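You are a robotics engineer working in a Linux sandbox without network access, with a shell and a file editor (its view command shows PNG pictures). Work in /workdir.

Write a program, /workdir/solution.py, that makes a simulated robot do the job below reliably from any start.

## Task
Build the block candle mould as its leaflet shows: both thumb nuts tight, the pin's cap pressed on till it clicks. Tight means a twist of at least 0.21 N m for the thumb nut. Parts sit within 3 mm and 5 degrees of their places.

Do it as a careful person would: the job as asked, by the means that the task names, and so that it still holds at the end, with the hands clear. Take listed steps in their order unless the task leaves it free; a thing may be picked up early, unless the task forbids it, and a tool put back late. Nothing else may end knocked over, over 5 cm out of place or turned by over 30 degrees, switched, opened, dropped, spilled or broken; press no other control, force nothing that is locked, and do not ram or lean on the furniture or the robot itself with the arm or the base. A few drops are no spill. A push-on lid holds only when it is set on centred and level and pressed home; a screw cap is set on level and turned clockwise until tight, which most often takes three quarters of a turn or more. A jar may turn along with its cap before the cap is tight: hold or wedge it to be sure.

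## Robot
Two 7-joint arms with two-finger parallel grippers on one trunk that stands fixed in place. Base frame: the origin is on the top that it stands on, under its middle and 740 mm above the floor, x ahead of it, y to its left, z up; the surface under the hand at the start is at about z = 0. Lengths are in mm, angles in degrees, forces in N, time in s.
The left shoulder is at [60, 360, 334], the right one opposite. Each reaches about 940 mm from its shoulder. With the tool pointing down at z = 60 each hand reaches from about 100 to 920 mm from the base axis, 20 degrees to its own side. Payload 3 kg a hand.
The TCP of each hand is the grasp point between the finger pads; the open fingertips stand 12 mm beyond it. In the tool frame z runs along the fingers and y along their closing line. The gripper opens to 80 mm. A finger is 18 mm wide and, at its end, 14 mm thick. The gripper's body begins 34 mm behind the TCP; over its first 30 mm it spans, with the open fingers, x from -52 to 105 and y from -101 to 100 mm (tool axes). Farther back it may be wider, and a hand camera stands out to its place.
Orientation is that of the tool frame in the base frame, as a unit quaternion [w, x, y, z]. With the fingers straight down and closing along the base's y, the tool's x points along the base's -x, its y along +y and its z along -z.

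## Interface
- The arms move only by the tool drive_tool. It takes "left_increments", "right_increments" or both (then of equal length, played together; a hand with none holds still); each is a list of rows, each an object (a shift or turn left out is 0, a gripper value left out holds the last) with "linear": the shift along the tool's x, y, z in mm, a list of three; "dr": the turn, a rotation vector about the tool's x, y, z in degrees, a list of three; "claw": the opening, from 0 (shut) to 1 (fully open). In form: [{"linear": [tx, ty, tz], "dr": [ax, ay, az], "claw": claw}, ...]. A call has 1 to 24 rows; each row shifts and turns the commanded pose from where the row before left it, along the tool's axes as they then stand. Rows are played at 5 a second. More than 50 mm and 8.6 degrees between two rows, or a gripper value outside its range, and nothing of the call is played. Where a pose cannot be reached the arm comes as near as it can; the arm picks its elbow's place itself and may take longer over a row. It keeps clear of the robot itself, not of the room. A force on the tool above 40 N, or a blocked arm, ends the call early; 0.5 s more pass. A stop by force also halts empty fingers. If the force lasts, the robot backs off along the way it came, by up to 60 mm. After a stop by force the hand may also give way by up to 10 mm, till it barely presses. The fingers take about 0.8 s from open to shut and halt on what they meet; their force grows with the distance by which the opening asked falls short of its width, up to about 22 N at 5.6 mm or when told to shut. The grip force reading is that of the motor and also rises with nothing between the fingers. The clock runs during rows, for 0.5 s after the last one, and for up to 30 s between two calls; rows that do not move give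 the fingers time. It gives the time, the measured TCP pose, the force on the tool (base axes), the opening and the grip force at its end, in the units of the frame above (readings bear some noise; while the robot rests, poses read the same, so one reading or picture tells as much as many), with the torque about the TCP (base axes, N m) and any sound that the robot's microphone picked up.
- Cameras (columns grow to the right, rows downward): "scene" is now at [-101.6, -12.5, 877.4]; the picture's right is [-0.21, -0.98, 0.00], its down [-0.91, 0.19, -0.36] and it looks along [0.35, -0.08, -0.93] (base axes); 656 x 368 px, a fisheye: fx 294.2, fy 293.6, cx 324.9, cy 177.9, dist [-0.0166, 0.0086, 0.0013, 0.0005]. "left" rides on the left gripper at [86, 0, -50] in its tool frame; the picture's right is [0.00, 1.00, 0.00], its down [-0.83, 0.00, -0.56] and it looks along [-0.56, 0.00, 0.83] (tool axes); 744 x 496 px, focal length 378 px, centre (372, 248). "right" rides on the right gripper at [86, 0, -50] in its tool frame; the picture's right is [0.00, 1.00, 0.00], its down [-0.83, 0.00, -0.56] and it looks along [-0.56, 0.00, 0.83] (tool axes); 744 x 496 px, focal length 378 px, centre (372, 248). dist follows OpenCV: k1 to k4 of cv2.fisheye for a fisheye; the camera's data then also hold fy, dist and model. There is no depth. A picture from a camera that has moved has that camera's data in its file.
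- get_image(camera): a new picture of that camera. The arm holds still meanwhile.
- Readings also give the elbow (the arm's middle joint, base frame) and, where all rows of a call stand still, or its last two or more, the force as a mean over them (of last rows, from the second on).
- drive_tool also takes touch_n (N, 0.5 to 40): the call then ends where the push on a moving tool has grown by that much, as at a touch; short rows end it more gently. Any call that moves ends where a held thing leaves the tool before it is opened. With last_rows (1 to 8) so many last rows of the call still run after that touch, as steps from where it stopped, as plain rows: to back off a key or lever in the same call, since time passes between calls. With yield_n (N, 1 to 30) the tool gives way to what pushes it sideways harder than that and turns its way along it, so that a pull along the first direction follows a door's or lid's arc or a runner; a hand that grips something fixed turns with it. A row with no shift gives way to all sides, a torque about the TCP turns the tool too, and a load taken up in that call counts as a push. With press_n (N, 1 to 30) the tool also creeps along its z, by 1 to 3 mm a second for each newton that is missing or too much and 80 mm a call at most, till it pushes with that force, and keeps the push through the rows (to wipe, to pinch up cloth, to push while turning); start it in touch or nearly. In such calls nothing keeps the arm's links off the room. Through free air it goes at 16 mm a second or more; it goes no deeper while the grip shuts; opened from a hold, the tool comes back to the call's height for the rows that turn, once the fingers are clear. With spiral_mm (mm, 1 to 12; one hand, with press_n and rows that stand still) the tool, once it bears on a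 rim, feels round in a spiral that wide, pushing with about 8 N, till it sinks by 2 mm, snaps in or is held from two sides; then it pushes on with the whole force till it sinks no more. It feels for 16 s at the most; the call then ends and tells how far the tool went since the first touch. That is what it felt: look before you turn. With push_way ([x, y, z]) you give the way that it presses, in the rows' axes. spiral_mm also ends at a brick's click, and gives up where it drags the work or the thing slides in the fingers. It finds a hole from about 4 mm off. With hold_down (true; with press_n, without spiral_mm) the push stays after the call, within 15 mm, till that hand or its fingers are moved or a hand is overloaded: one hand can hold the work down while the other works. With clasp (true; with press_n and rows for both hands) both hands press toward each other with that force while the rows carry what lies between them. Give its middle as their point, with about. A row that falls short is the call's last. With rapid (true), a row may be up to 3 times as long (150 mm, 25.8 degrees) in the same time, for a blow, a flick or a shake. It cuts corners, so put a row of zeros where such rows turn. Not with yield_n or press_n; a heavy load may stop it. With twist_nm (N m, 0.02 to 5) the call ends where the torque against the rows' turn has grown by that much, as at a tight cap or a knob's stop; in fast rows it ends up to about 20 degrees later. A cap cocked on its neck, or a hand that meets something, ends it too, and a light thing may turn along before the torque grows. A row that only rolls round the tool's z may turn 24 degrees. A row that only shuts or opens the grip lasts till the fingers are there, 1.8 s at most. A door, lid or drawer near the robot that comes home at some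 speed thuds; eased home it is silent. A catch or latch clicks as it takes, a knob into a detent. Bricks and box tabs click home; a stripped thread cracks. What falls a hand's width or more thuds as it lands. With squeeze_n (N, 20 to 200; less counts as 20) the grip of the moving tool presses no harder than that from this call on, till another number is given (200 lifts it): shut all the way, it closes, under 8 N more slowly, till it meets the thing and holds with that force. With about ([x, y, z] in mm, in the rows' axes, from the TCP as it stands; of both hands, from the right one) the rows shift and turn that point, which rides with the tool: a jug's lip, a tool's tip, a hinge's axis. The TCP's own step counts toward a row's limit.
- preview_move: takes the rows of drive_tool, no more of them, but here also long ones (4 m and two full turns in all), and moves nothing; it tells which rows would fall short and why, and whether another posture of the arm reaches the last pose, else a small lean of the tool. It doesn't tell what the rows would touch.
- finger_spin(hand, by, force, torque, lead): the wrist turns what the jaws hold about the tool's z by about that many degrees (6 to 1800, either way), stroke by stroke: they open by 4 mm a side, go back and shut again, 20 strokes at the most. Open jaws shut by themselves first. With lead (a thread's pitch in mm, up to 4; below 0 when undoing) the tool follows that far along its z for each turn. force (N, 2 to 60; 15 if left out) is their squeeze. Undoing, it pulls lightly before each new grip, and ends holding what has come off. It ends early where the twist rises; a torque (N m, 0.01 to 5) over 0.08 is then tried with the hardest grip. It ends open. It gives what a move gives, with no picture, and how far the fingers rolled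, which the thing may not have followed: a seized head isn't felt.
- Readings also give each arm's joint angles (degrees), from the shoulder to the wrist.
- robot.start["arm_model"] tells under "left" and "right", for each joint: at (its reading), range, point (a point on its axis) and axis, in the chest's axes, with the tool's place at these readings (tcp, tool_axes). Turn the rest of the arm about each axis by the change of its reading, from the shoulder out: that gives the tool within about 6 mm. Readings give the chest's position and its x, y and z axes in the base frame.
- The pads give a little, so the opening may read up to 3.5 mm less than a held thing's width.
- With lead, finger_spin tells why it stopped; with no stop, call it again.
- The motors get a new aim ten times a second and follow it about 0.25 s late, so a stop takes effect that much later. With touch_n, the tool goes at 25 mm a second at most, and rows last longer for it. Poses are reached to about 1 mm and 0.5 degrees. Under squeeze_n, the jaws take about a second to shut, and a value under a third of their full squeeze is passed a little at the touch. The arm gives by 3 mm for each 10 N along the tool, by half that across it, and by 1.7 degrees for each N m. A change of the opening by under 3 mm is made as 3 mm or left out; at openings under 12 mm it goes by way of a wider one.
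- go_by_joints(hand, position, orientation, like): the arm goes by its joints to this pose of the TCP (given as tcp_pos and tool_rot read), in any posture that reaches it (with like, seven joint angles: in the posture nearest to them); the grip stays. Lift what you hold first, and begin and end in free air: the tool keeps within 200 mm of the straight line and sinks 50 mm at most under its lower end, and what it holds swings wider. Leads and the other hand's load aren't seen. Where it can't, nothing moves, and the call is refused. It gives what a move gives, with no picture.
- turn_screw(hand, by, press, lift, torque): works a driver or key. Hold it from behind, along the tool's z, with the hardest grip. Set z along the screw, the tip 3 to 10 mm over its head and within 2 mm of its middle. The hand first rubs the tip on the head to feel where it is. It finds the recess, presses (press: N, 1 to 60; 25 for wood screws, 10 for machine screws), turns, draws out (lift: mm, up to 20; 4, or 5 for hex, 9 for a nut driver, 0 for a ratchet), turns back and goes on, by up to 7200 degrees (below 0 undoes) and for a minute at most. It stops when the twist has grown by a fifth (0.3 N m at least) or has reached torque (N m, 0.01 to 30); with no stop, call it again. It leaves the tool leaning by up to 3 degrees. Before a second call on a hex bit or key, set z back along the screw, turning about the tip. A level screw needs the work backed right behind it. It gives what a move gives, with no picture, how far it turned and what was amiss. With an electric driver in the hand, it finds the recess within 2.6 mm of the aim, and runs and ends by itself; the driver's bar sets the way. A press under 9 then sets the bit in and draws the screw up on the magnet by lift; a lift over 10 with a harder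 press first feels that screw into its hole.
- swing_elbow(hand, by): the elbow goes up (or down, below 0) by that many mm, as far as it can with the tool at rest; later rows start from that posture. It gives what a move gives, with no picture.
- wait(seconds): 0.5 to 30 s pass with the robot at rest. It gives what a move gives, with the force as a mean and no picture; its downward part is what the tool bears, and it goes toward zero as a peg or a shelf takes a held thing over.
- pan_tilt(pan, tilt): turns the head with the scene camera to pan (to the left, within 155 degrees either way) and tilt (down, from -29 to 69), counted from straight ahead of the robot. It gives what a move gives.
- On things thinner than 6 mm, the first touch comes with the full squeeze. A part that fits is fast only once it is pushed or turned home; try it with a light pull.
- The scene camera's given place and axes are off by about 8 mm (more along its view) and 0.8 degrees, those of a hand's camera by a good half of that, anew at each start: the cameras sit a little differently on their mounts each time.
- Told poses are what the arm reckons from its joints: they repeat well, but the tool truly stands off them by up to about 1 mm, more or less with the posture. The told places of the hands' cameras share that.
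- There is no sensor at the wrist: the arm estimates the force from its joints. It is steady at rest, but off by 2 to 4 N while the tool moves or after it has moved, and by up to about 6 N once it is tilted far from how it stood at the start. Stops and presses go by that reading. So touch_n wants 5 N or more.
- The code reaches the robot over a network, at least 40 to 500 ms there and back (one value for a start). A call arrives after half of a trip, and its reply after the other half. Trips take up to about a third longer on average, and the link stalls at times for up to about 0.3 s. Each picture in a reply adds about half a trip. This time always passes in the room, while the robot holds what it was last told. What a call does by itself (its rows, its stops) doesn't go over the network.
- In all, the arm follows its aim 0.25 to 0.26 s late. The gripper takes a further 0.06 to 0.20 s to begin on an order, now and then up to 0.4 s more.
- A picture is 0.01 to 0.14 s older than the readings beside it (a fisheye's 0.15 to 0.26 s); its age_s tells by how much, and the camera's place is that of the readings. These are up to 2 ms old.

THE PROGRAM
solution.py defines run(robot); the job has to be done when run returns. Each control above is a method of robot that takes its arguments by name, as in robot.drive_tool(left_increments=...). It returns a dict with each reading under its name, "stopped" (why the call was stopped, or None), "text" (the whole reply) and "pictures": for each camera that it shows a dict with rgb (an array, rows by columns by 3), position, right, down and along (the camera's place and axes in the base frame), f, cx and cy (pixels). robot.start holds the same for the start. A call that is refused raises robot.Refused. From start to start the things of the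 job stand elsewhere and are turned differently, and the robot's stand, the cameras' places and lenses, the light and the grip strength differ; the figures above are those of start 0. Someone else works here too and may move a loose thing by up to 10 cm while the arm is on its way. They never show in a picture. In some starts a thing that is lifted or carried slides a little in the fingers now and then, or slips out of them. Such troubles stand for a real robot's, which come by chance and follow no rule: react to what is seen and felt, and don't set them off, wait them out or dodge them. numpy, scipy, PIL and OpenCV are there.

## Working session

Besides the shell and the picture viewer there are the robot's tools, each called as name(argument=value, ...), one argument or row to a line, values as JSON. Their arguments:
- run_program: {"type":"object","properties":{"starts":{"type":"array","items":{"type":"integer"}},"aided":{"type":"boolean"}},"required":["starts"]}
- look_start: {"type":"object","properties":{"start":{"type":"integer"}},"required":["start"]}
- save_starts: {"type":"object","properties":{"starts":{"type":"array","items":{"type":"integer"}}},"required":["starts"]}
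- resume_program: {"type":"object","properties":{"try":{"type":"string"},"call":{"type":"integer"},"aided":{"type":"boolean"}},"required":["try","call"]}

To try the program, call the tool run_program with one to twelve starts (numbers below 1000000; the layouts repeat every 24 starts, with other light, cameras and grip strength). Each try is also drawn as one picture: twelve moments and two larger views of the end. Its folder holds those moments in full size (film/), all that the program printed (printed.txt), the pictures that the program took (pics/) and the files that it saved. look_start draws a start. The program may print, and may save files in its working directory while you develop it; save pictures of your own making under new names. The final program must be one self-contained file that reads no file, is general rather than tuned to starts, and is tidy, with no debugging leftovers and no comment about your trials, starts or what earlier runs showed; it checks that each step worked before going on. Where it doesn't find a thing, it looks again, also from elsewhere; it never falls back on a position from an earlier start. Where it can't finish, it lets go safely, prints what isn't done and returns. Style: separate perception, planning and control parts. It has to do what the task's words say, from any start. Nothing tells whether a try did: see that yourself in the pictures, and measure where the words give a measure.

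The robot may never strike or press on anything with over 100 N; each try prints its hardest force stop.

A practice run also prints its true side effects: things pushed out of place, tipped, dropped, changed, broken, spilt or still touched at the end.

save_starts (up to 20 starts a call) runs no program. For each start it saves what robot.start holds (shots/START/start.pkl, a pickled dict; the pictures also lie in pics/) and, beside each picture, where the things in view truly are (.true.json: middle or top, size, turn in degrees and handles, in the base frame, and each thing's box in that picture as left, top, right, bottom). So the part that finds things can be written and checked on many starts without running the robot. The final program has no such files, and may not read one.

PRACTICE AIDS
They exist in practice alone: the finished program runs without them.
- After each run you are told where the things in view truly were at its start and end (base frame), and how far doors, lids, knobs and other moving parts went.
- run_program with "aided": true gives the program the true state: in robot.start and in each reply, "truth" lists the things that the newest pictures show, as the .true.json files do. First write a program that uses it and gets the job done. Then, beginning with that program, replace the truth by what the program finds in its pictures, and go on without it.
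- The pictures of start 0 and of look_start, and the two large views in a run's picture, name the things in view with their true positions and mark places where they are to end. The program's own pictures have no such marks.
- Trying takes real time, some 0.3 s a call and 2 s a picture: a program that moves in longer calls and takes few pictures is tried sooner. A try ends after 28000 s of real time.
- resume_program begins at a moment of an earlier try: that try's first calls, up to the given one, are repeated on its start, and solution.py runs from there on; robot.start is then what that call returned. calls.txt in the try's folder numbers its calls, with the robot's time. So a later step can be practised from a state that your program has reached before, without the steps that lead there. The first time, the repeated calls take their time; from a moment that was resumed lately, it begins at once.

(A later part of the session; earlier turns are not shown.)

```bash
cd /workdir && cat src/70_lookout.py
```

```text
# Points on the table for pictures from above, each with the yaw of the hand; the later rounds look from elsewhere.
OVERVIEWS = (((350, -430, 0), (350, -60, 0)), ((270, -560, -40), (260, -150, 30)), ((300, -330, 25), (380, -620, 0)))
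# Yaws and pitches of the hand for pictures from near by.
SIDES = ((0, 34), (70, 12), (-70, 12), (0, 55), (0, 8), (140, 30), (70, 34), (-70, 34), (-120, 30))
LOOSE = ((BASE, 1), (RACK, 1), (FRAME, 1), (BAR, 1), (PAD, 1), (NUT, 2), (CAP, 1))
UNCALIBRATED = (7, 7, 5, 1, 1, 2)  # how far off a camera may show a thing before its place on the hand is known


def slacks(thing):
    """How far off its place a thing may seem to stand if it was left alone, and how far if it was nudged."""
    yaw = np.degrees(0.3 / thing.kind.girth) if thing.kind.period else 0.01
    if thing.fallen:
        return np.array([0.8, 0.8, 0.8, 0.7, 0.7, yaw]), np.array([2, 2, 2, 2, 2, 3 * yaw])
    if thing.on is None:
        return np.array([1, 1, 0.8, 0.05, 0.05, yaw]), np.array([4, 4, 1.2, 0.1, 0.1, 10 * yaw])
    lean = 1.5 if thing.kind is PIN else 0.4
    return np.array([0.6, 0.6, 0.4, lean, lean, yaw]), np.array([1.5, 1.5, 2.5, 3, 3, 3 * yaw])


class Lookout:
    """Takes pictures and keeps the scene up to date."""

    def __init__(self, scene, planner, pilot):
        self.scene, self.planner, self.pilot = scene, planner, pilot

    def look_at(self, arm, target, distance, yaw, pitch):
        """A picture of a point from so far away, or None where the arm can't go there."""
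        pose = shift(*target) @ turn(z=yaw) @ FINGERS_DOWN @ turn(y=pitch)
        pose = pose @ shift(*-carry(arm.told_mount, [0, 0, distance]))
        clutter = self.scene.clutter()
        postures, strain = self.planner.stances(arm.side, pose, clutter)
        if not len(postures) or strain[0] > 4 or arm.grip and min(
                clutter.distance(carry(pose, arm.load)).min() - 25, *arm.model.load_gap(postures[0], arm.load)) < 0:
            return None
        try:
            self.pilot.travel(arm, postures[0])
        except Refusal:
            return None
        arm.play([{}])
        return arm.look()

    def overview(self, places):
        views = [self.look_at(self.pilot.arms['right'], (x, y, 0), 600, yaw, 34) for x, y, yaw in places]
        return list(filter(None, views))

    def views_around(self, arm, target):
        """Pictures of a point from near by, from one side after another."""
        for yaw, pitch in SIDES:
            view = self.look_at(arm, target, 400, bearing(arm.model.shoulder, target) + yaw, pitch)
            if view:
                yield view

    def calibrate(self, arm, thing):
        """Finds where the arm's camera sits and how far its joints read off, from pictures of a large thing."""
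        shape, blockers, views, poses = thing.kind.shape, self.scene.blockers(thing), [], []
        for view in self.views_around(arm, carry(thing.pose, [0, 0, 20])):
            seen = track([view], shape, thing.pose, UNCALIBRATED, blockers)
            if seen.support > 0.6:
                views.append(view)
                poses.append(seen.pose)
        strays = functools.partial(arm.model.strays, [view.posture for view in views])
        mount, zeros, scatter = calibration(views, poses, strays) if len(views) > 3 else (None, None, np.inf)
        log('calibrated', arm.side, len(views), round(scatter, 2), as_step(inverse(arm.told_mount) @ mount).round(2) if mount is not None else '', zeros)
        if scatter > 1:
            raise Trouble(f'the {arm.side} camera has too few pictures that agree on the {thing.kind.name}')
        arm.mount, arm.zeros, arm.calibrated = mount, zeros, True
        arm.correct(views)
        pose = track(views, shape, thing.pose, UNCALIBRATED, blockers).pose
        log('  at', as_step(pose).round(2))
        thing.put(levelled(pose, 0))

    def survey(self):
        """Calibrates the right camera and finds all the things of the job."""
        arm, views = self.pilot.arms['right'], []
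        for places in OVERVIEWS:
            views += self.overview(places)
            if not arm.calibrated:
                seen = best_of(seen for view in views for seen in Table([view]).find(BASE, ()))
                if seen.support < 0.6:
                    continue
                self.scene.things = [Thing(BASE, seen.pose)]
                try:
                    self.calibrate(arm, self.scene.things[0])
                except Trouble as trouble:
                    print(f'Trouble: {trouble}.')
                    self.scene.things, views = [], []
                    continue
                arm.correct(views)
            self.scene.table = Table(views)
            for kind, count in LOOSE:
                for _ in range(count - len(self.scene.all_of(kind))):
                    self.discover(kind)
            if not self.missing():
                self.note_surroundings()
                return
        raise Impasse(f'no picture shows the {" or the ".join(self.missing())}')

    def missing(self):
        return [kind.name for kind, count in LOOSE if len(self.scene.all_of(kind)) < count]

    def search(self, kind):
        """The pose of a thing that lies on the table clear of the known things, or None."""
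        known, berth = Clutter(self.scene.placed), min(kind.shape.corners[:, :2].max() + 8, 25)
        seen = best_of(seen for seen in self.scene.table.find(kind, self.scene.blockers())
                       if known.distance(seen.pose[:3, 3] + 10 * UP) > berth)
        log('search', kind.name, as_step(seen.pose).round(1), round(seen.support, 2))
        return levelled(seen.pose, kind.rest[2, 3]) if seen.support > 0.45 else None

    def discover(self, kind):
        pose = self.search(kind)
        if pose is not None:
            thing, views = Thing(kind, pose), self.scene.table.views
            self.scene.things.append(thing)
            for slot in rack_slots(thing) if kind is RACK else ():
                rivals = [other for other in rack_slots(thing) if np.allclose(other.place, slot.place)]
                if slot.kind is max(rivals, key=lambda other: paint_merit(views, other.kind, other.pose)[0]).kind:
                    self.scene.things.append(Thing(slot.kind, slot.place, thing))

    def note_surroundings(self):
        """Adds what the arms must keep clear of: the frame's rest, the leaflets and any other things."""
        scene, table = self.scene, self.scene.table
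        frame, bar = scene.all_of(FRAME)[0].pose, scene.all_of(BAR)[0].pose
        side = np.sign(carry(inverse(frame), bar[:3, 3])[1])
        scene.rests = [Seat(FRAME, frame, 0), Seat(BAR, bar, 0)]
        scene.things.append(Thing(REST, upright(*carry(frame, [0, 26 * side, 0])[:2], 0, yaw_of(frame))))
        back = table.covered[table.covered[:, 0] > 430]
        back = back[table.room(back - [18, 0, 0]) > 0]
        for seen in table.find(LEAFLET, scene.blockers(), back, (-102, -78)):
            others = scene.all_of(LEAFLET)
            if len(others) < 2 and all(apart(seen.pose, other.pose) > 400 for other in others):
                scene.things.append(Thing(LEAFLET, seen.pose))
                log('leaflet', seen.pose[:3, 3].round(), round(yaw_of(seen.pose)), round(seen.support, 2))
        scene.strangers = table.strangers(scene.clutter())

    def shapes_of(self, thing):
        """A thing's own shape and then, as the frame hides most of the base, its shape with the frame on it."""
        shape, frames = thing.kind.shape, [frame for frame in self.scene.all_of(FRAME) if frame.on is thing]
        return [shape, *(shape.joined([(FRAME.shape, frame.place)]) for frame in frames)]

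    def follow(self, views, thing):
        """Corrects a thing's pose by some pictures. Gives whether they show it, or None if it is out of sight."""
        for shape in self.shapes_of(thing):
            seen, moved = find_again(views, shape, thing.anchor, *slacks(thing), self.scene.blockers(thing))
            if seen.points < 20:
                return None
            if seen.support >= (0.4 if thing.on or thing.fallen else 0.55):
                break
        else:
            return False
        if moved:
            log('  MOVED', thing.kind.name, as_step(inverse(thing.anchor) @ seen.pose))
            sunk = shift(z=thing.anchor[2, 3] - seen.pose[2, 3]) @ seen.pose
            thing.put(sunk if thing.on or thing.fallen else levelled(sunk, sunk[2, 3]), thing.on)
        thing.drift = inverse(thing.anchor) @ seen.pose
        return True

    def confirm(self, views, *things):
        """Follows some things, each after what it stands on. The latest picture has to show them, too."""
        for thing in dict.fromkeys(other for thing in things for other in (thing.on, thing) if other):
            if self.follow(views, thing) is False or (len(views) > 1 and not self.shows(views[-1], thing)):
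                thing.astray = True
                raise Trouble(f'the {thing.kind.name} is not seen where it should be')

    def confirm_upright(self, views, pin):
        """A stricter check on the pin, which from one side can look much the same once it has toppled."""
        seen = track(views, PIN.shape, pin.anchor, slacks(pin)[0], self.scene.blockers(pin))
        if seen.points >= 80 and seen.support < 0.53:
            pin.astray = True
            raise Trouble('the pin is not seen standing')

    def shows(self, view, thing):
        sightings = (fit([view], shape, thing.pose, thing.pose, slacks(thing)[0], self.scene.blockers(thing), (2, 1.5))
                     for shape in self.shapes_of(thing))
        return any(seen.points < 20 or seen.support > 0.35 for seen in sightings)

    def gauge(self, views, part, place, most):
        """How high a part stands over a place on its stud, from nothing up to the most."""
        seen = track(views, part.kind.shape, shift(z=most / 2) @ place, np.array([0.4, 0.4, most / 3, 0.1, 0.1, 0.01]),
                     self.scene.blockers(part))
        if seen.support < 0.4:
            part.astray = True
            raise Trouble(f'the {part.kind.name} is not seen on its stud')
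        part.put(seen.pose, part.on)
        log('  gauge', round(seen.pose[2, 3] - place[2, 3], 2))
        return seen.pose[2, 3] - place[2, 3]

    def look_round(self, seats):
        """Looks at the whole table again, and from near by for each thing that is astray."""
        scene, views = self.scene, self.overview(OVERVIEWS[0])
        if views:
            scene.table = Table(views)
            for thing in scene.things:
                if thing.on is None and thing.kind not in (LEAFLET, REST) and not thing.astray:
                    thing.astray = self.follow(views, thing) is False
        for thing in scene.things:
            if thing.astray:
                self.hunt(thing, seats)

    def likely_places(self, thing):
        """A thing's last place, a place where the pictures from above show its like, and places all round."""
        yield thing.middle[:2]
        pose = None if thing.kind in RACKED else self.search(thing.kind)
        if pose is not None:
            yield pose[:2, 3]
        yield from thing.middle[:2] + ring(250, 6)

    def hunt(self, thing, seats):
        """Looks for a thing from near by, at one place after another, till it is sure. Checks on its neighbours."""
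        best, best_views = best_of([]), []
        for place in self.likely_places(thing):
            middle = np.r_[np.clip(place, [130, -680], [480, 280]), 0]
            views = list(itertools.islice(self.views_around(self.pilot.arms['right'], middle), 4))
            if len(views) > 1:
                for large in self.scene.placed:
                    if large.kind in (BASE, RACK) and apart(large.pose, shift(*middle)) < 200:
                        self.follow(views, large)
                seen = self.seek(views, thing, middle, seats)
                if seen.support > best.support:
                    best, best_views = seen, views
            if best.support > 0.62:
                break
        if not self.settle(thing, best):
            raise Impasse(f'no picture shows the {thing.kind.name} any more')
        for other in self.scene.placed:
            if other.on and apart(other.pose, thing.pose) < 150 and self.follow(best_views, other) is False:
                other.astray = True
                self.settle(other, self.seek(best_views, other, np.r_[other.middle[:2], 0], seats))
                other.astray = False

    def seek(self, views, thing, middle, seats):
        """The best sighting of a thing: at its last place, in a seat or slot, or lying anyhow near a point."""
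        scene, kind, blockers = self.scene, thing.kind, self.scene.blockers()
        load = [(part.kind.shape, part.place) for part in scene.things if part.on is thing]
        shape = kind.shape.joined(load) if load else kind.shape
        homes = [thing] + [Thing(kind, shift(z=height) @ seat.place, seat.on)
                           for seat in scene.vacant(kind) + scene.vacant(kind, seats)
                           if apart(seat.pose, shift(*middle)) < 180 for height in np.arange(0, seat.depth, 8)]

        def judged(seen, on=None):
            seen = credit(views, kind, seen, 0 if on else 0.3)
            return Sighting(seen.pose, (seen.support + 0.05 * bool(on)) * (not scene.is_taken(kind, seen.pose)),
                            seen.points, on)

        found = [judged(track(views, shape, home.anchor, slacks(home)[1], blockers), home.on) for home in homes]
        if all(seen.support < (0.75 if seen.on else 0.8) for seen in found):
            ground = Ground(middle, scene.blockers(*scene.all_of(LEAFLET)))
            for seen in ground.find(views, kind, shape, yaw_of(thing.pose), blockers):
                found.append(judged(seen))
                if found[-1].support > 0.8 and kind.steepest < 180:
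                    break
        seen = fullest(kind, found)  # dev
        log('  SEEK', kind.name, as_step(seen.pose).round(1), round(seen.support, 2), seen.on and seen.on.kind.name, sorted(round(float(s.support), 2) for s in found)[-4:])
        return fullest(kind, found)

    @staticmethod
    def settle(thing, seen):
        """Takes a sighting for a thing's new place, if it is good enough. Gives whether it was."""
        if seen.support < 0.48:
            return False
        pose = seen.pose
        if seen.on is None and tilt_of(pose) < (12 if thing.kind.steepest == 180 and pose[2, 3] < 2.5 else 3):
            pose = levelled(pose, pose[2, 3] * (pose[2, 3] > 2.5))
        expected = thing.middle
        thing.put(pose, seen.on)
        thing.astray = False
        print(f'The {thing.kind.name} is found {np.linalg.norm((thing.middle - expected)[:2]):.0f} mm',
              f'from where it was thought to be, tilted by {tilt_of(pose):.0f} degrees.')
        return True
```

```bash
cd /workdir && cat src/80_job.py
```

```text
# ================================================================================================
# The job
# ================================================================================================

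TIGHT = 0.21  # N m
PATIENCE = 9.0  # the effort after which a step is given up; each try counts 0.3, and its trouble more
GRIP_PUSH = 23.0  # the hardest push on the cap through the grip; the fingers slip on it beyond that


class Builder:
    """Goes through the leaflet's steps, checks each, and tries again where one did not work."""

    def __init__(self, robot, start):
        self.link, self.scene, self.arms = Link(robot), Scene(), {}
        for side in ARM_COSTS:
            model = ArmModel(start['arm_model'][side], np.array(start['chest position']))
            told_mount = inverse(tool_pose(start, side)) @ camera_pose(start['pictures'][side])
            self.arms[side] = Arm(self.link, side, model, told_mount)
        self.planner = Planner(self.scene, {side: arm.model for side, arm in self.arms.items()})
        self.pilot = Pilot(self.arms, self.planner)
        self.lookout = Lookout(self.scene, self.planner, self.pilot)
        self.seats, self.effort, self.upset = [], Counter(), False

    @property
    def grip(self):
        return next((arm.grip for arm in self.arms.values() if arm.grip), None)

    def build(self):
        if not self.seats:
            self.pilot.begin()
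            self.lookout.survey()
            self.seats = leaflet_steps(*self.scene.all_of(BASE))
            checkpoint(self, 'survey')
        make_room = functools.partial(self.make_room, self.planner.elbow_room(self.seats[0].on))
        for chore in (make_room, self.clear_the_way) * (not self.seats[0].part):
            with contextlib.suppress(GivenUp):
                while not self.attempt(chore):
                    pass
        while seat := self.next_seat():
            self.attempt(self.advance, seat)
            checkpoint(self, seat)

    def next_seat(self):
        """The seat that is due, or None. Both nuts go on their studs before either is tightened."""
        due = [seat for seat in self.seats if not seat.done and not self.can_wait(seat)]
        return min(due, key=lambda seat: (seat.kind is not due[0].kind, bool(seat.part)), default=None)

    def can_wait(self, seat):
        """Whether a nut has been tried so often that the rest of the job is better done without it."""
        return seat.kind is NUT and self.effort[self.advance, seat] > PATIENCE

    def attempt(self, action, *arguments):
        """Makes one try at something, or else the look round that trouble has called for. Gives whether it is done.

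        A way that the robot refused is just planned anew.
        """
        task = action, *arguments
        if self.effort[task] > PATIENCE:
            raise GivenUp('one step has failed too often')
        try:
            if self.upset:
                self.recover()
                return False
            self.effort[task] += 0.3
            action(*arguments)
            return True
        except Trouble as trouble:
            print(f'Trouble: {trouble}.')
            if self.pilot.route:
                self.planner.refused += [self.pilot.route] * trouble.blame
            self.effort[task] += trouble.weight or 0.3 * self.upset
            self.upset |= not isinstance(trouble, Refusal)
            return False

    def recover(self):
        """Takes the hand clear, finds whatever has moved or fallen, and notes which seats have lost their parts."""
        self.withdraw()
        self.lookout.look_round(self.seats)
        for seat in self.seats:
            if seat.part and seat.misfit(seat.part) > 2:
                print(f'The {seat.kind.name} is no longer in its place.')
                seat.part, seat.fast = None, False
        self.upset = False

    def withdraw(self):
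        for arm in self.arms.values():
            if arm.has_lost_part:
                thing, arm.grip = arm.grip.thing, None
                print(f'The {thing.kind.name} is no longer in the fingers.')
                thing.put(upright(*arm.tool[:2, 3]))
                thing.astray = True
                self.scene.things.append(thing)
        self.pilot.leave()

    def wind_up(self):
        """Sets down what is still in a hand, parks the arms, and tells what isn't done."""
        for step in (self.withdraw, self.put_away, self.withdraw, self.pilot.park):
            try:
                step()
            except Trouble as trouble:
                print(f'Trouble: {trouble}.')
        undone = [f'the {seat.kind.name} is not {"fast" if seat.part else "in its place"}'
                  for seat in self.seats if not seat.done] if self.seats else ['nothing is built']
        print(f'Not done: {", ".join(undone)}.' if undone else 'The mould is built.')

    def clear_the_way(self):
        """Moves the small parts that the mould would shut in, or that lie too near the robot for their last move."""
        for kind in (NUT, CAP):
            seats = [seat for seat in self.seats if seat.kind is kind]
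            filled = self.seats[:self.seats.index(seats[0])]
            for thing in [self.grip.thing] if self.grip else self.scene.all_of(kind):
                if thing.kind is kind and (self.grip or not self.planner.direct(thing, seats, None, filled)):
                    move = self.planner.relay(thing, seats, self.grip, filled)
                    if move:
                        self.carry_out(move)

    def advance(self, seat):
        """Does the next thing toward having a part in a seat, and fast."""
        if self.grip and (seat.part or self.grip.thing.kind is not seat.kind):
            self.put_away()
        elif seat.part:
            (self.tighten if seat.kind is NUT else self.push_home)(seat)
        elif not self.accept(seat):
            self.bring_nearer(seat)
            self.accept(seat)

    def spare(self, kind):
        return [thing for thing in self.scene.all_of(kind) if all(thing is not seat.part for seat in self.seats)]

    def accept(self, seat):
        """Counts a seat as filled if the pictures have shown a part well in it."""
        for thing in self.spare(seat.kind):
            if seat.misfit(thing) <= 1:
                seat.part, thing.place, thing.on = thing, inverse(seat.on.pose) @ thing.anchor, seat.on
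        return seat.part is not None

    def bring_nearer(self, seat):
        """Moves a part to a seat or toward it: the one in the hand, else one that is out of place, else any."""
        spare = [self.grip.thing] if self.grip else self.spare(seat.kind)
        loose = [thing for thing in spare if not self.grip and not thing.on]
        strays = [thing for thing in spare if thing.fallen or apart(thing.pose, seat.pose) < 30
                  or thing in loose and not self.planner.can_take(thing, self.scene.clutter(thing))]
        for things in (strays, [thing for thing in spare if thing not in strays]):
            move = self.planner.move(things, [seat], self.grip)
            if move:
                return self.carry_out(move)
            if any(self.drag_out(thing) or self.rake_out(thing) for thing in things if thing in loose):
                self.effort[self.advance, seat] += 1
                return
        if not self.seats[0].part and not self.grip:
            self.make_room(self.planner.elbow_room(seat.on, 360))
        raise NoWay(f'neither arm has a way to take the {seat.kind.name} to its place')

    def drag_out(self, thing):
        """Slides a part that no hand can take into the open with the fingertips. Gives whether there was a way."""
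        step, access = self.planner.drag(thing) or (None, None)
        if access:
            log('DRAG', thing.kind.name, thing.middle.round(), step.round())
            arm, _, _ = self.reach(thing, access)
            self.track_down(thing, arm.drag(step))
        return bool(access)

    def rake_out(self, thing):
        """Pushes a part into the open with the bar, while that can still be had. Gives whether there was a way."""
        bar, = self.scene.all_of(BAR)
        move = None if thing is bar or any(seat.fast for seat in self.seats) else self.planner.rake(thing, bar)
        if move is None:
            return False
        for seat in self.seats[::-1]:
            if seat.part and seat.kind is NUT:
                nut, seat.part = seat.part, None
                return self.lay_aside(nut) or self.rake_out(thing)
            if seat.part is bar:
                seat.part = None
        log('RAKE', thing.kind.name, thing.middle.round(), move.seat.sweep.round())
        arm = self.ready(move.bring.side)
        self.fetch(arm, move)
        self.pilot.enter(move.bring)
        arm.glide(move.bring.above)
        self.lookout.confirm([arm.look()], thing)
        behind = move.seat.pose @ move.twin @ inverse(arm.grip.pose)
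        arm.glide(shift(z=18) @ behind)
        arm.glide(behind, pace=4, touch_n=9)
        arm.drive(along(move.seat.sweep)(behind), touch_n=15)
        thing.put(shift(*(arm.tool - behind)[:2, 3] - 4 * unit(move.seat.sweep[:2])) @ thing.pose)
        self.pilot.leave()
        return True

    def track_down(self, thing, step=(0, 0, 0)):
        """Takes the hand away from a part that has slid by about a step or toppled, and looks where it is."""
        thing.put(shift(*step) @ thing.pose)
        thing.astray = True
        self.pilot.leave()
        self.lookout.hunt(thing, self.seats)

    def put_away(self):
        """Sets down the part in the hand, if there is one."""
        if self.grip:
            self.lay_aside(self.grip.thing)

    def lay_aside(self, thing):
        planner = self.planner
        move = (planner.direct(thing, planner.free_spots(thing), self.grip)
                or planner.direct(thing, planner.bare_spots(thing), self.grip) or planner.tip_over(thing, self.grip))
        if move is None:
            raise NoWay(f'there is no place to set the {thing.kind.name} down')
        self.carry_out(move)

    def carry_out(self, move):
        log('MOVE', move.thing.kind.name, move.bring.side, 'at', move.hold.pose[:3, 3], 'lean', round(tilt_of(move.hold.pose @ FINGERS_DOWN)),
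            'drop', move.drop, 'cost', round(move.cost, 1), 'to', move.seat.pose[:3, 3], move.seat.on and move.seat.on.kind.name)
        arm = self.ready(move.bring.side)
        if not arm.grip:
            self.fetch(arm, move)
            if arm.grip.hold is not move.hold:
                return self.carry_out(self.planner.move([move.thing], [move.seat], arm.grip) or move)
        self.pilot.enter(move.bring)
        if move.seat.on:
            self.fit_in(arm, move)
        else:
            self.set_down(arm, move)
        self.let_go(arm, move)

    def ready(self, side):
        """An arm, with its camera calibrated on the nearer of the large things."""
        arm = self.arms[side]
        if not arm.calibrated:
            large = self.scene.all_of(BASE) + self.scene.all_of(RACK)
            self.lookout.calibrate(arm, min(large, key=lambda thing: apart(thing.pose, shift(*arm.model.shoulder))))
        return arm

    def come_down(self, arm, route, thing):
        """Takes the open hand down a route to a thing, and follows the thing in pictures on the way."""
        planned, views = inverse(thing.pose), []
        for pose in (route.above, route.lifted, route.work):
            views.append(arm.look())
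            self.lookout.confirm(views, thing)
            aim = shift(*(thing.pose @ planned @ pose)[:3, 3] - pose[:3, 3]) @ pose
            if thing.kind.period:
                aim = turned_like(aim, yaw_of(thing.pose @ planned))
            if pose is route.work:
                arm.glide(aim, pace=4, touch_n=9)
            else:
                arm.glide(aim)
        return views

    def fetch(self, arm, move):
        thing = move.thing
        arm.open(opening_for(move.hold, True))
        self.pilot.enter(move.fetch)
        self.come_down(arm, move.fetch, thing)
        arm.shut()
        log('  gripped', arm.opening)
        if abs(arm.opening - move.hold.width + 1.3) > 2.8:
            width = arm.opening
            arm.open(opening_for(move.hold, True))
            raise Trouble(f'the fingers closed to {width:.0f} mm on the {thing.kind.name}')
        held = inverse(arm.tool) @ thing.pose
        if thing.kind is NUT and thing.on:
            Wrench(arm, thing.pose, opening_for(move.hold, False)).undo()
        arm.grip = Grip(arm.side, thing, move.hold, held, arm.opening)
        self.scene.things.remove(thing)
        self.pilot.leave()
        arm.look()

    def hover(self, arm, move):
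        """Brings a part over its seat by sight. Gives the tool's pose with the part in the seat."""
        seat, route, views, aside = move.seat, move.bring, [arm.look()], []
        marks = [seat.on, *(guide.part for guide in seat.guides)]

        def home():
            pose = arm.grip.pose
            if not seat.kind.period:
                pose = pose @ turn(z=yaw_of(inverse(route.work @ pose) @ seat.pose @ move.twin))
            return seat.mouth @ move.twin @ inverse(pose)

        self.lookout.confirm(views, *marks)
        if marks[-1].kind is PIN:  # the part hides the pin's tip, so the hand looks past it from both sides
            arm.glide(route.above)
            for step in (28, -28):
                arm.drive([*between(arm.tool, route.above @ shift(y=step), 10), route.above @ shift(y=step)])
                aside.append(arm.look())
        for height in (None, seat.depth + 15, seat.depth + 6):
            arm.glide(route.above if height is None else shift(z=height) @ home(), pace=12 if height is None else 6)
            views = [*views[-2:], arm.look()]
            self.lookout.confirm([*aside, *views], *marks)
        return home()

    def fit_in(self, arm, move):
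        """Leads a part into its seat, feeling for the way in if it is held up, and down to its place."""
        seat, home, clicks = move.seat, self.hover(arm, move), self.link.clicks
        corners, level = seat.kind.shape.corners, home[2, 3]
        foot = carry(arm.grip.pose @ inverse(move.twin), corners[corners[:, 2] < 4.5] * bool(seat.kind.period))
        arm.glide(shift(z=seat.depth + 1.5) @ home, pace=2)
        arm.approach(shift(z=seat.depth + 1.5) @ home, foot)
        self.probe(arm, level + max(seat.depth - 4.5, -0.5), 3.5 if seat.kind is CAP else 2.5)
        if seat.kind is BAR:  # it has taken the pin's tip, and now goes over the studs
            over_studs = seat.pose @ inverse(seat.mouth) @ home
            arm.drive(between(arm.tool, shift(z=arm.tool[2, 3] - level) @ over_studs, 1))
            self.probe(arm, level + seat.depth - 10.5, 2.5)
        for force in (7, 12):
            arm.sink(level + (move.drop or -3), 3 if move.drop > 5 else 1.5, touch_n=force)
            left = arm.tool[2, 3] - level - move.drop
            log('  down', round(left, 1))
            if left <= (3.5 if seat.kind is CAP else 2):
                break
        else:
            arm.grip.stops += 1
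            if arm.grip.stops < 2 or seat.kind not in RACKED:  # else it is let go, and the pictures tell how it sits
                raise Trouble(f'the {seat.kind.name} stopped {left:.0f} mm above its place')
        if seat.kind is CAP:
            if self.link.clicks == clicks:
                arm.press(level - 2.5, GRIP_PUSH)
            seat.fast = self.link.clicks > clicks

    @staticmethod
    def probe(arm, height, reach):
        """Takes a part through the mouth of its seat, and feels round for it if the part is held up."""
        short = arm.sink(height)
        log('  probe short', round(short, 1))
        if short > 1.8:
            before = arm.tool  # dev
            arm.feel(reach, 8)
            log('  SPIRAL', as_step(inverse(before) @ arm.tool))
            if arm.tool[2, 3] - height > 2.5:
                raise Trouble(f'the {arm.grip.thing.kind.name} is held up at the mouth of its place')

    def set_down(self, arm, move):
        route = move.bring
        arm.glide(route.above)
        arm.glide(route.lifted)
        arm.sink(route.work[2, 3] - 1, 3, touch_n=7)

    def let_go(self, arm, move):
        thing, seat = move.thing, move.seat
        arm.open(opening_for(move.hold, False))
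        arm.grip = None
        thing.put(seat.mouth, seat.on)
        self.scene.things.append(thing)
        if seat.tilt is not None:  # it comes to rest by itself
            return self.track_down(thing)
        self.look_back(arm, thing)
        log('  sits', as_step(inverse(seat.pose) @ thing.pose))

    def look_back(self, arm, thing):
        """Takes the hand away, and checks from two heights how a thing was left. Gives the pictures."""
        try:
            self.pilot.leave('above')
            views = [arm.look()]
            self.pilot.leave()
            views.insert(0, arm.look())
            self.lookout.confirm(views, thing)
        except Trouble:
            thing.astray = True
            raise
        for pin in self.scene.all_of(PIN):
            if thing.kind in RACKED and thing.on and pin.on is thing.on:
                self.lookout.confirm_upright(views, pin)
        return views

    def reach(self, part, access):
        """Takes a hand to a part that stays on its ground. Gives the arm, its opening and its latest pictures."""
        if access is None:
            raise NoWay(f'neither arm has room to work on the {part.kind.name}')
        hold, route = access
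        log('ACCESS', route.side, round(tilt_of(hold.pose @ FINGERS_DOWN)), round(route.cost, 1))
        arm, opening = self.ready(route.side), opening_for(hold, False) if hold.width else 0
        arm.open(opening)
        self.pilot.enter(route)
        return arm, opening, self.come_down(arm, route, part.on or part)

    def make_room(self, places):
        """Slides the empty base to the best of some places that a hand can take it to, in as many grips as needed."""
        base = self.seats[0].on
        for step in (np.subtract(place, (*base.pose[:2, 3], 0)) for place in places):
            if np.linalg.norm(step) < 7:
                return
            access = self.planner.access(base, base.pose, BASE.holds, along(step))
            if access:
                self.slide(base, step, access)
                return self.make_room(places)

    def slide(self, base, step, access):
        arm, opening, _ = self.reach(base, access)
        arm.shut()
        log('  gripped', arm.opening, step)
        before = base.pose
        base.put(shift(*arm.haul(step)) @ before)
        arm.open(opening)
        self.look_back(arm, base)
        if (base.pose - before)[:3, 3] @ unit(step) < 3:
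            raise Trouble('the base did not slide')

    def tighten(self, seat):
        """Screws down a nut that sits on its stud, and checks its twist and its height."""
        access = self.planner.access(seat.part, shift(z=-THREAD) @ seat.pose, NUT.holds,
                                     lambda work: stroke_poses(seat.pose, work)[1:])
        arm, opening, views = self.reach(seat.part, access)
        gap = self.lookout.gauge(views, seat.part, shift(z=-THREAD) @ seat.pose, THREAD)
        felt = Wrench(arm, seat.pose, opening).tighten(gap, TIGHT + 0.04)
        views = self.look_back(arm, seat.on)
        gap = self.lookout.gauge(views, seat.part, shift(z=-THREAD) @ seat.pose, THREAD)
        if gap > 2 or not felt:
            raise Trouble(f'a nut stands {gap:.1f} mm over the bar and {"took" if felt else "did not take"} its twist')
        seat.fast = True

    def push_home(self, seat):
        """Presses with the shut fingers on a cap that sits on the pin, till it clicks."""
        clicks = self.link.clicks
        arm, _, _ = self.reach(seat.part, self.planner.access(seat.part, seat.part.pose, CAP_PUSHES))
        level = arm.tool[2, 3] - 4
        arm.sink(level - 1)
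        arm.press(level - 4, 36)
        self.pilot.leave()
        seat.fast = self.link.clicks > clicks
        if not seat.fast:
            raise Trouble('the cap did not click')


def run(robot):
    builder = Builder(robot, robot.start)
    try:
        builder.build()
    except (Impasse, Trouble) as reason:
        print(f'Giving up: {reason}.')
    except (ArithmeticError, LookupError, ValueError) as error:
        print(f'Giving up: a reckoning failed with {error!r}.')
    builder.wind_up()
```

```bash
cd /workdir && cp -r src tmp/src_054 && python3 dev/final.py && cp solution.py tmp/solution_055.py && python3 -m pyflakes solution.py 2>/dev/null | head; grep -n "log(\|checkpoint\|# dev" solution.py
```

```text
2687 lines
983:            tint = np.log(cv2.blur(view.rgb, (3, 3))[cells] + 1) @ [[-0.5, 0.5], [1, 0], [-0.5, -0.5]]
```

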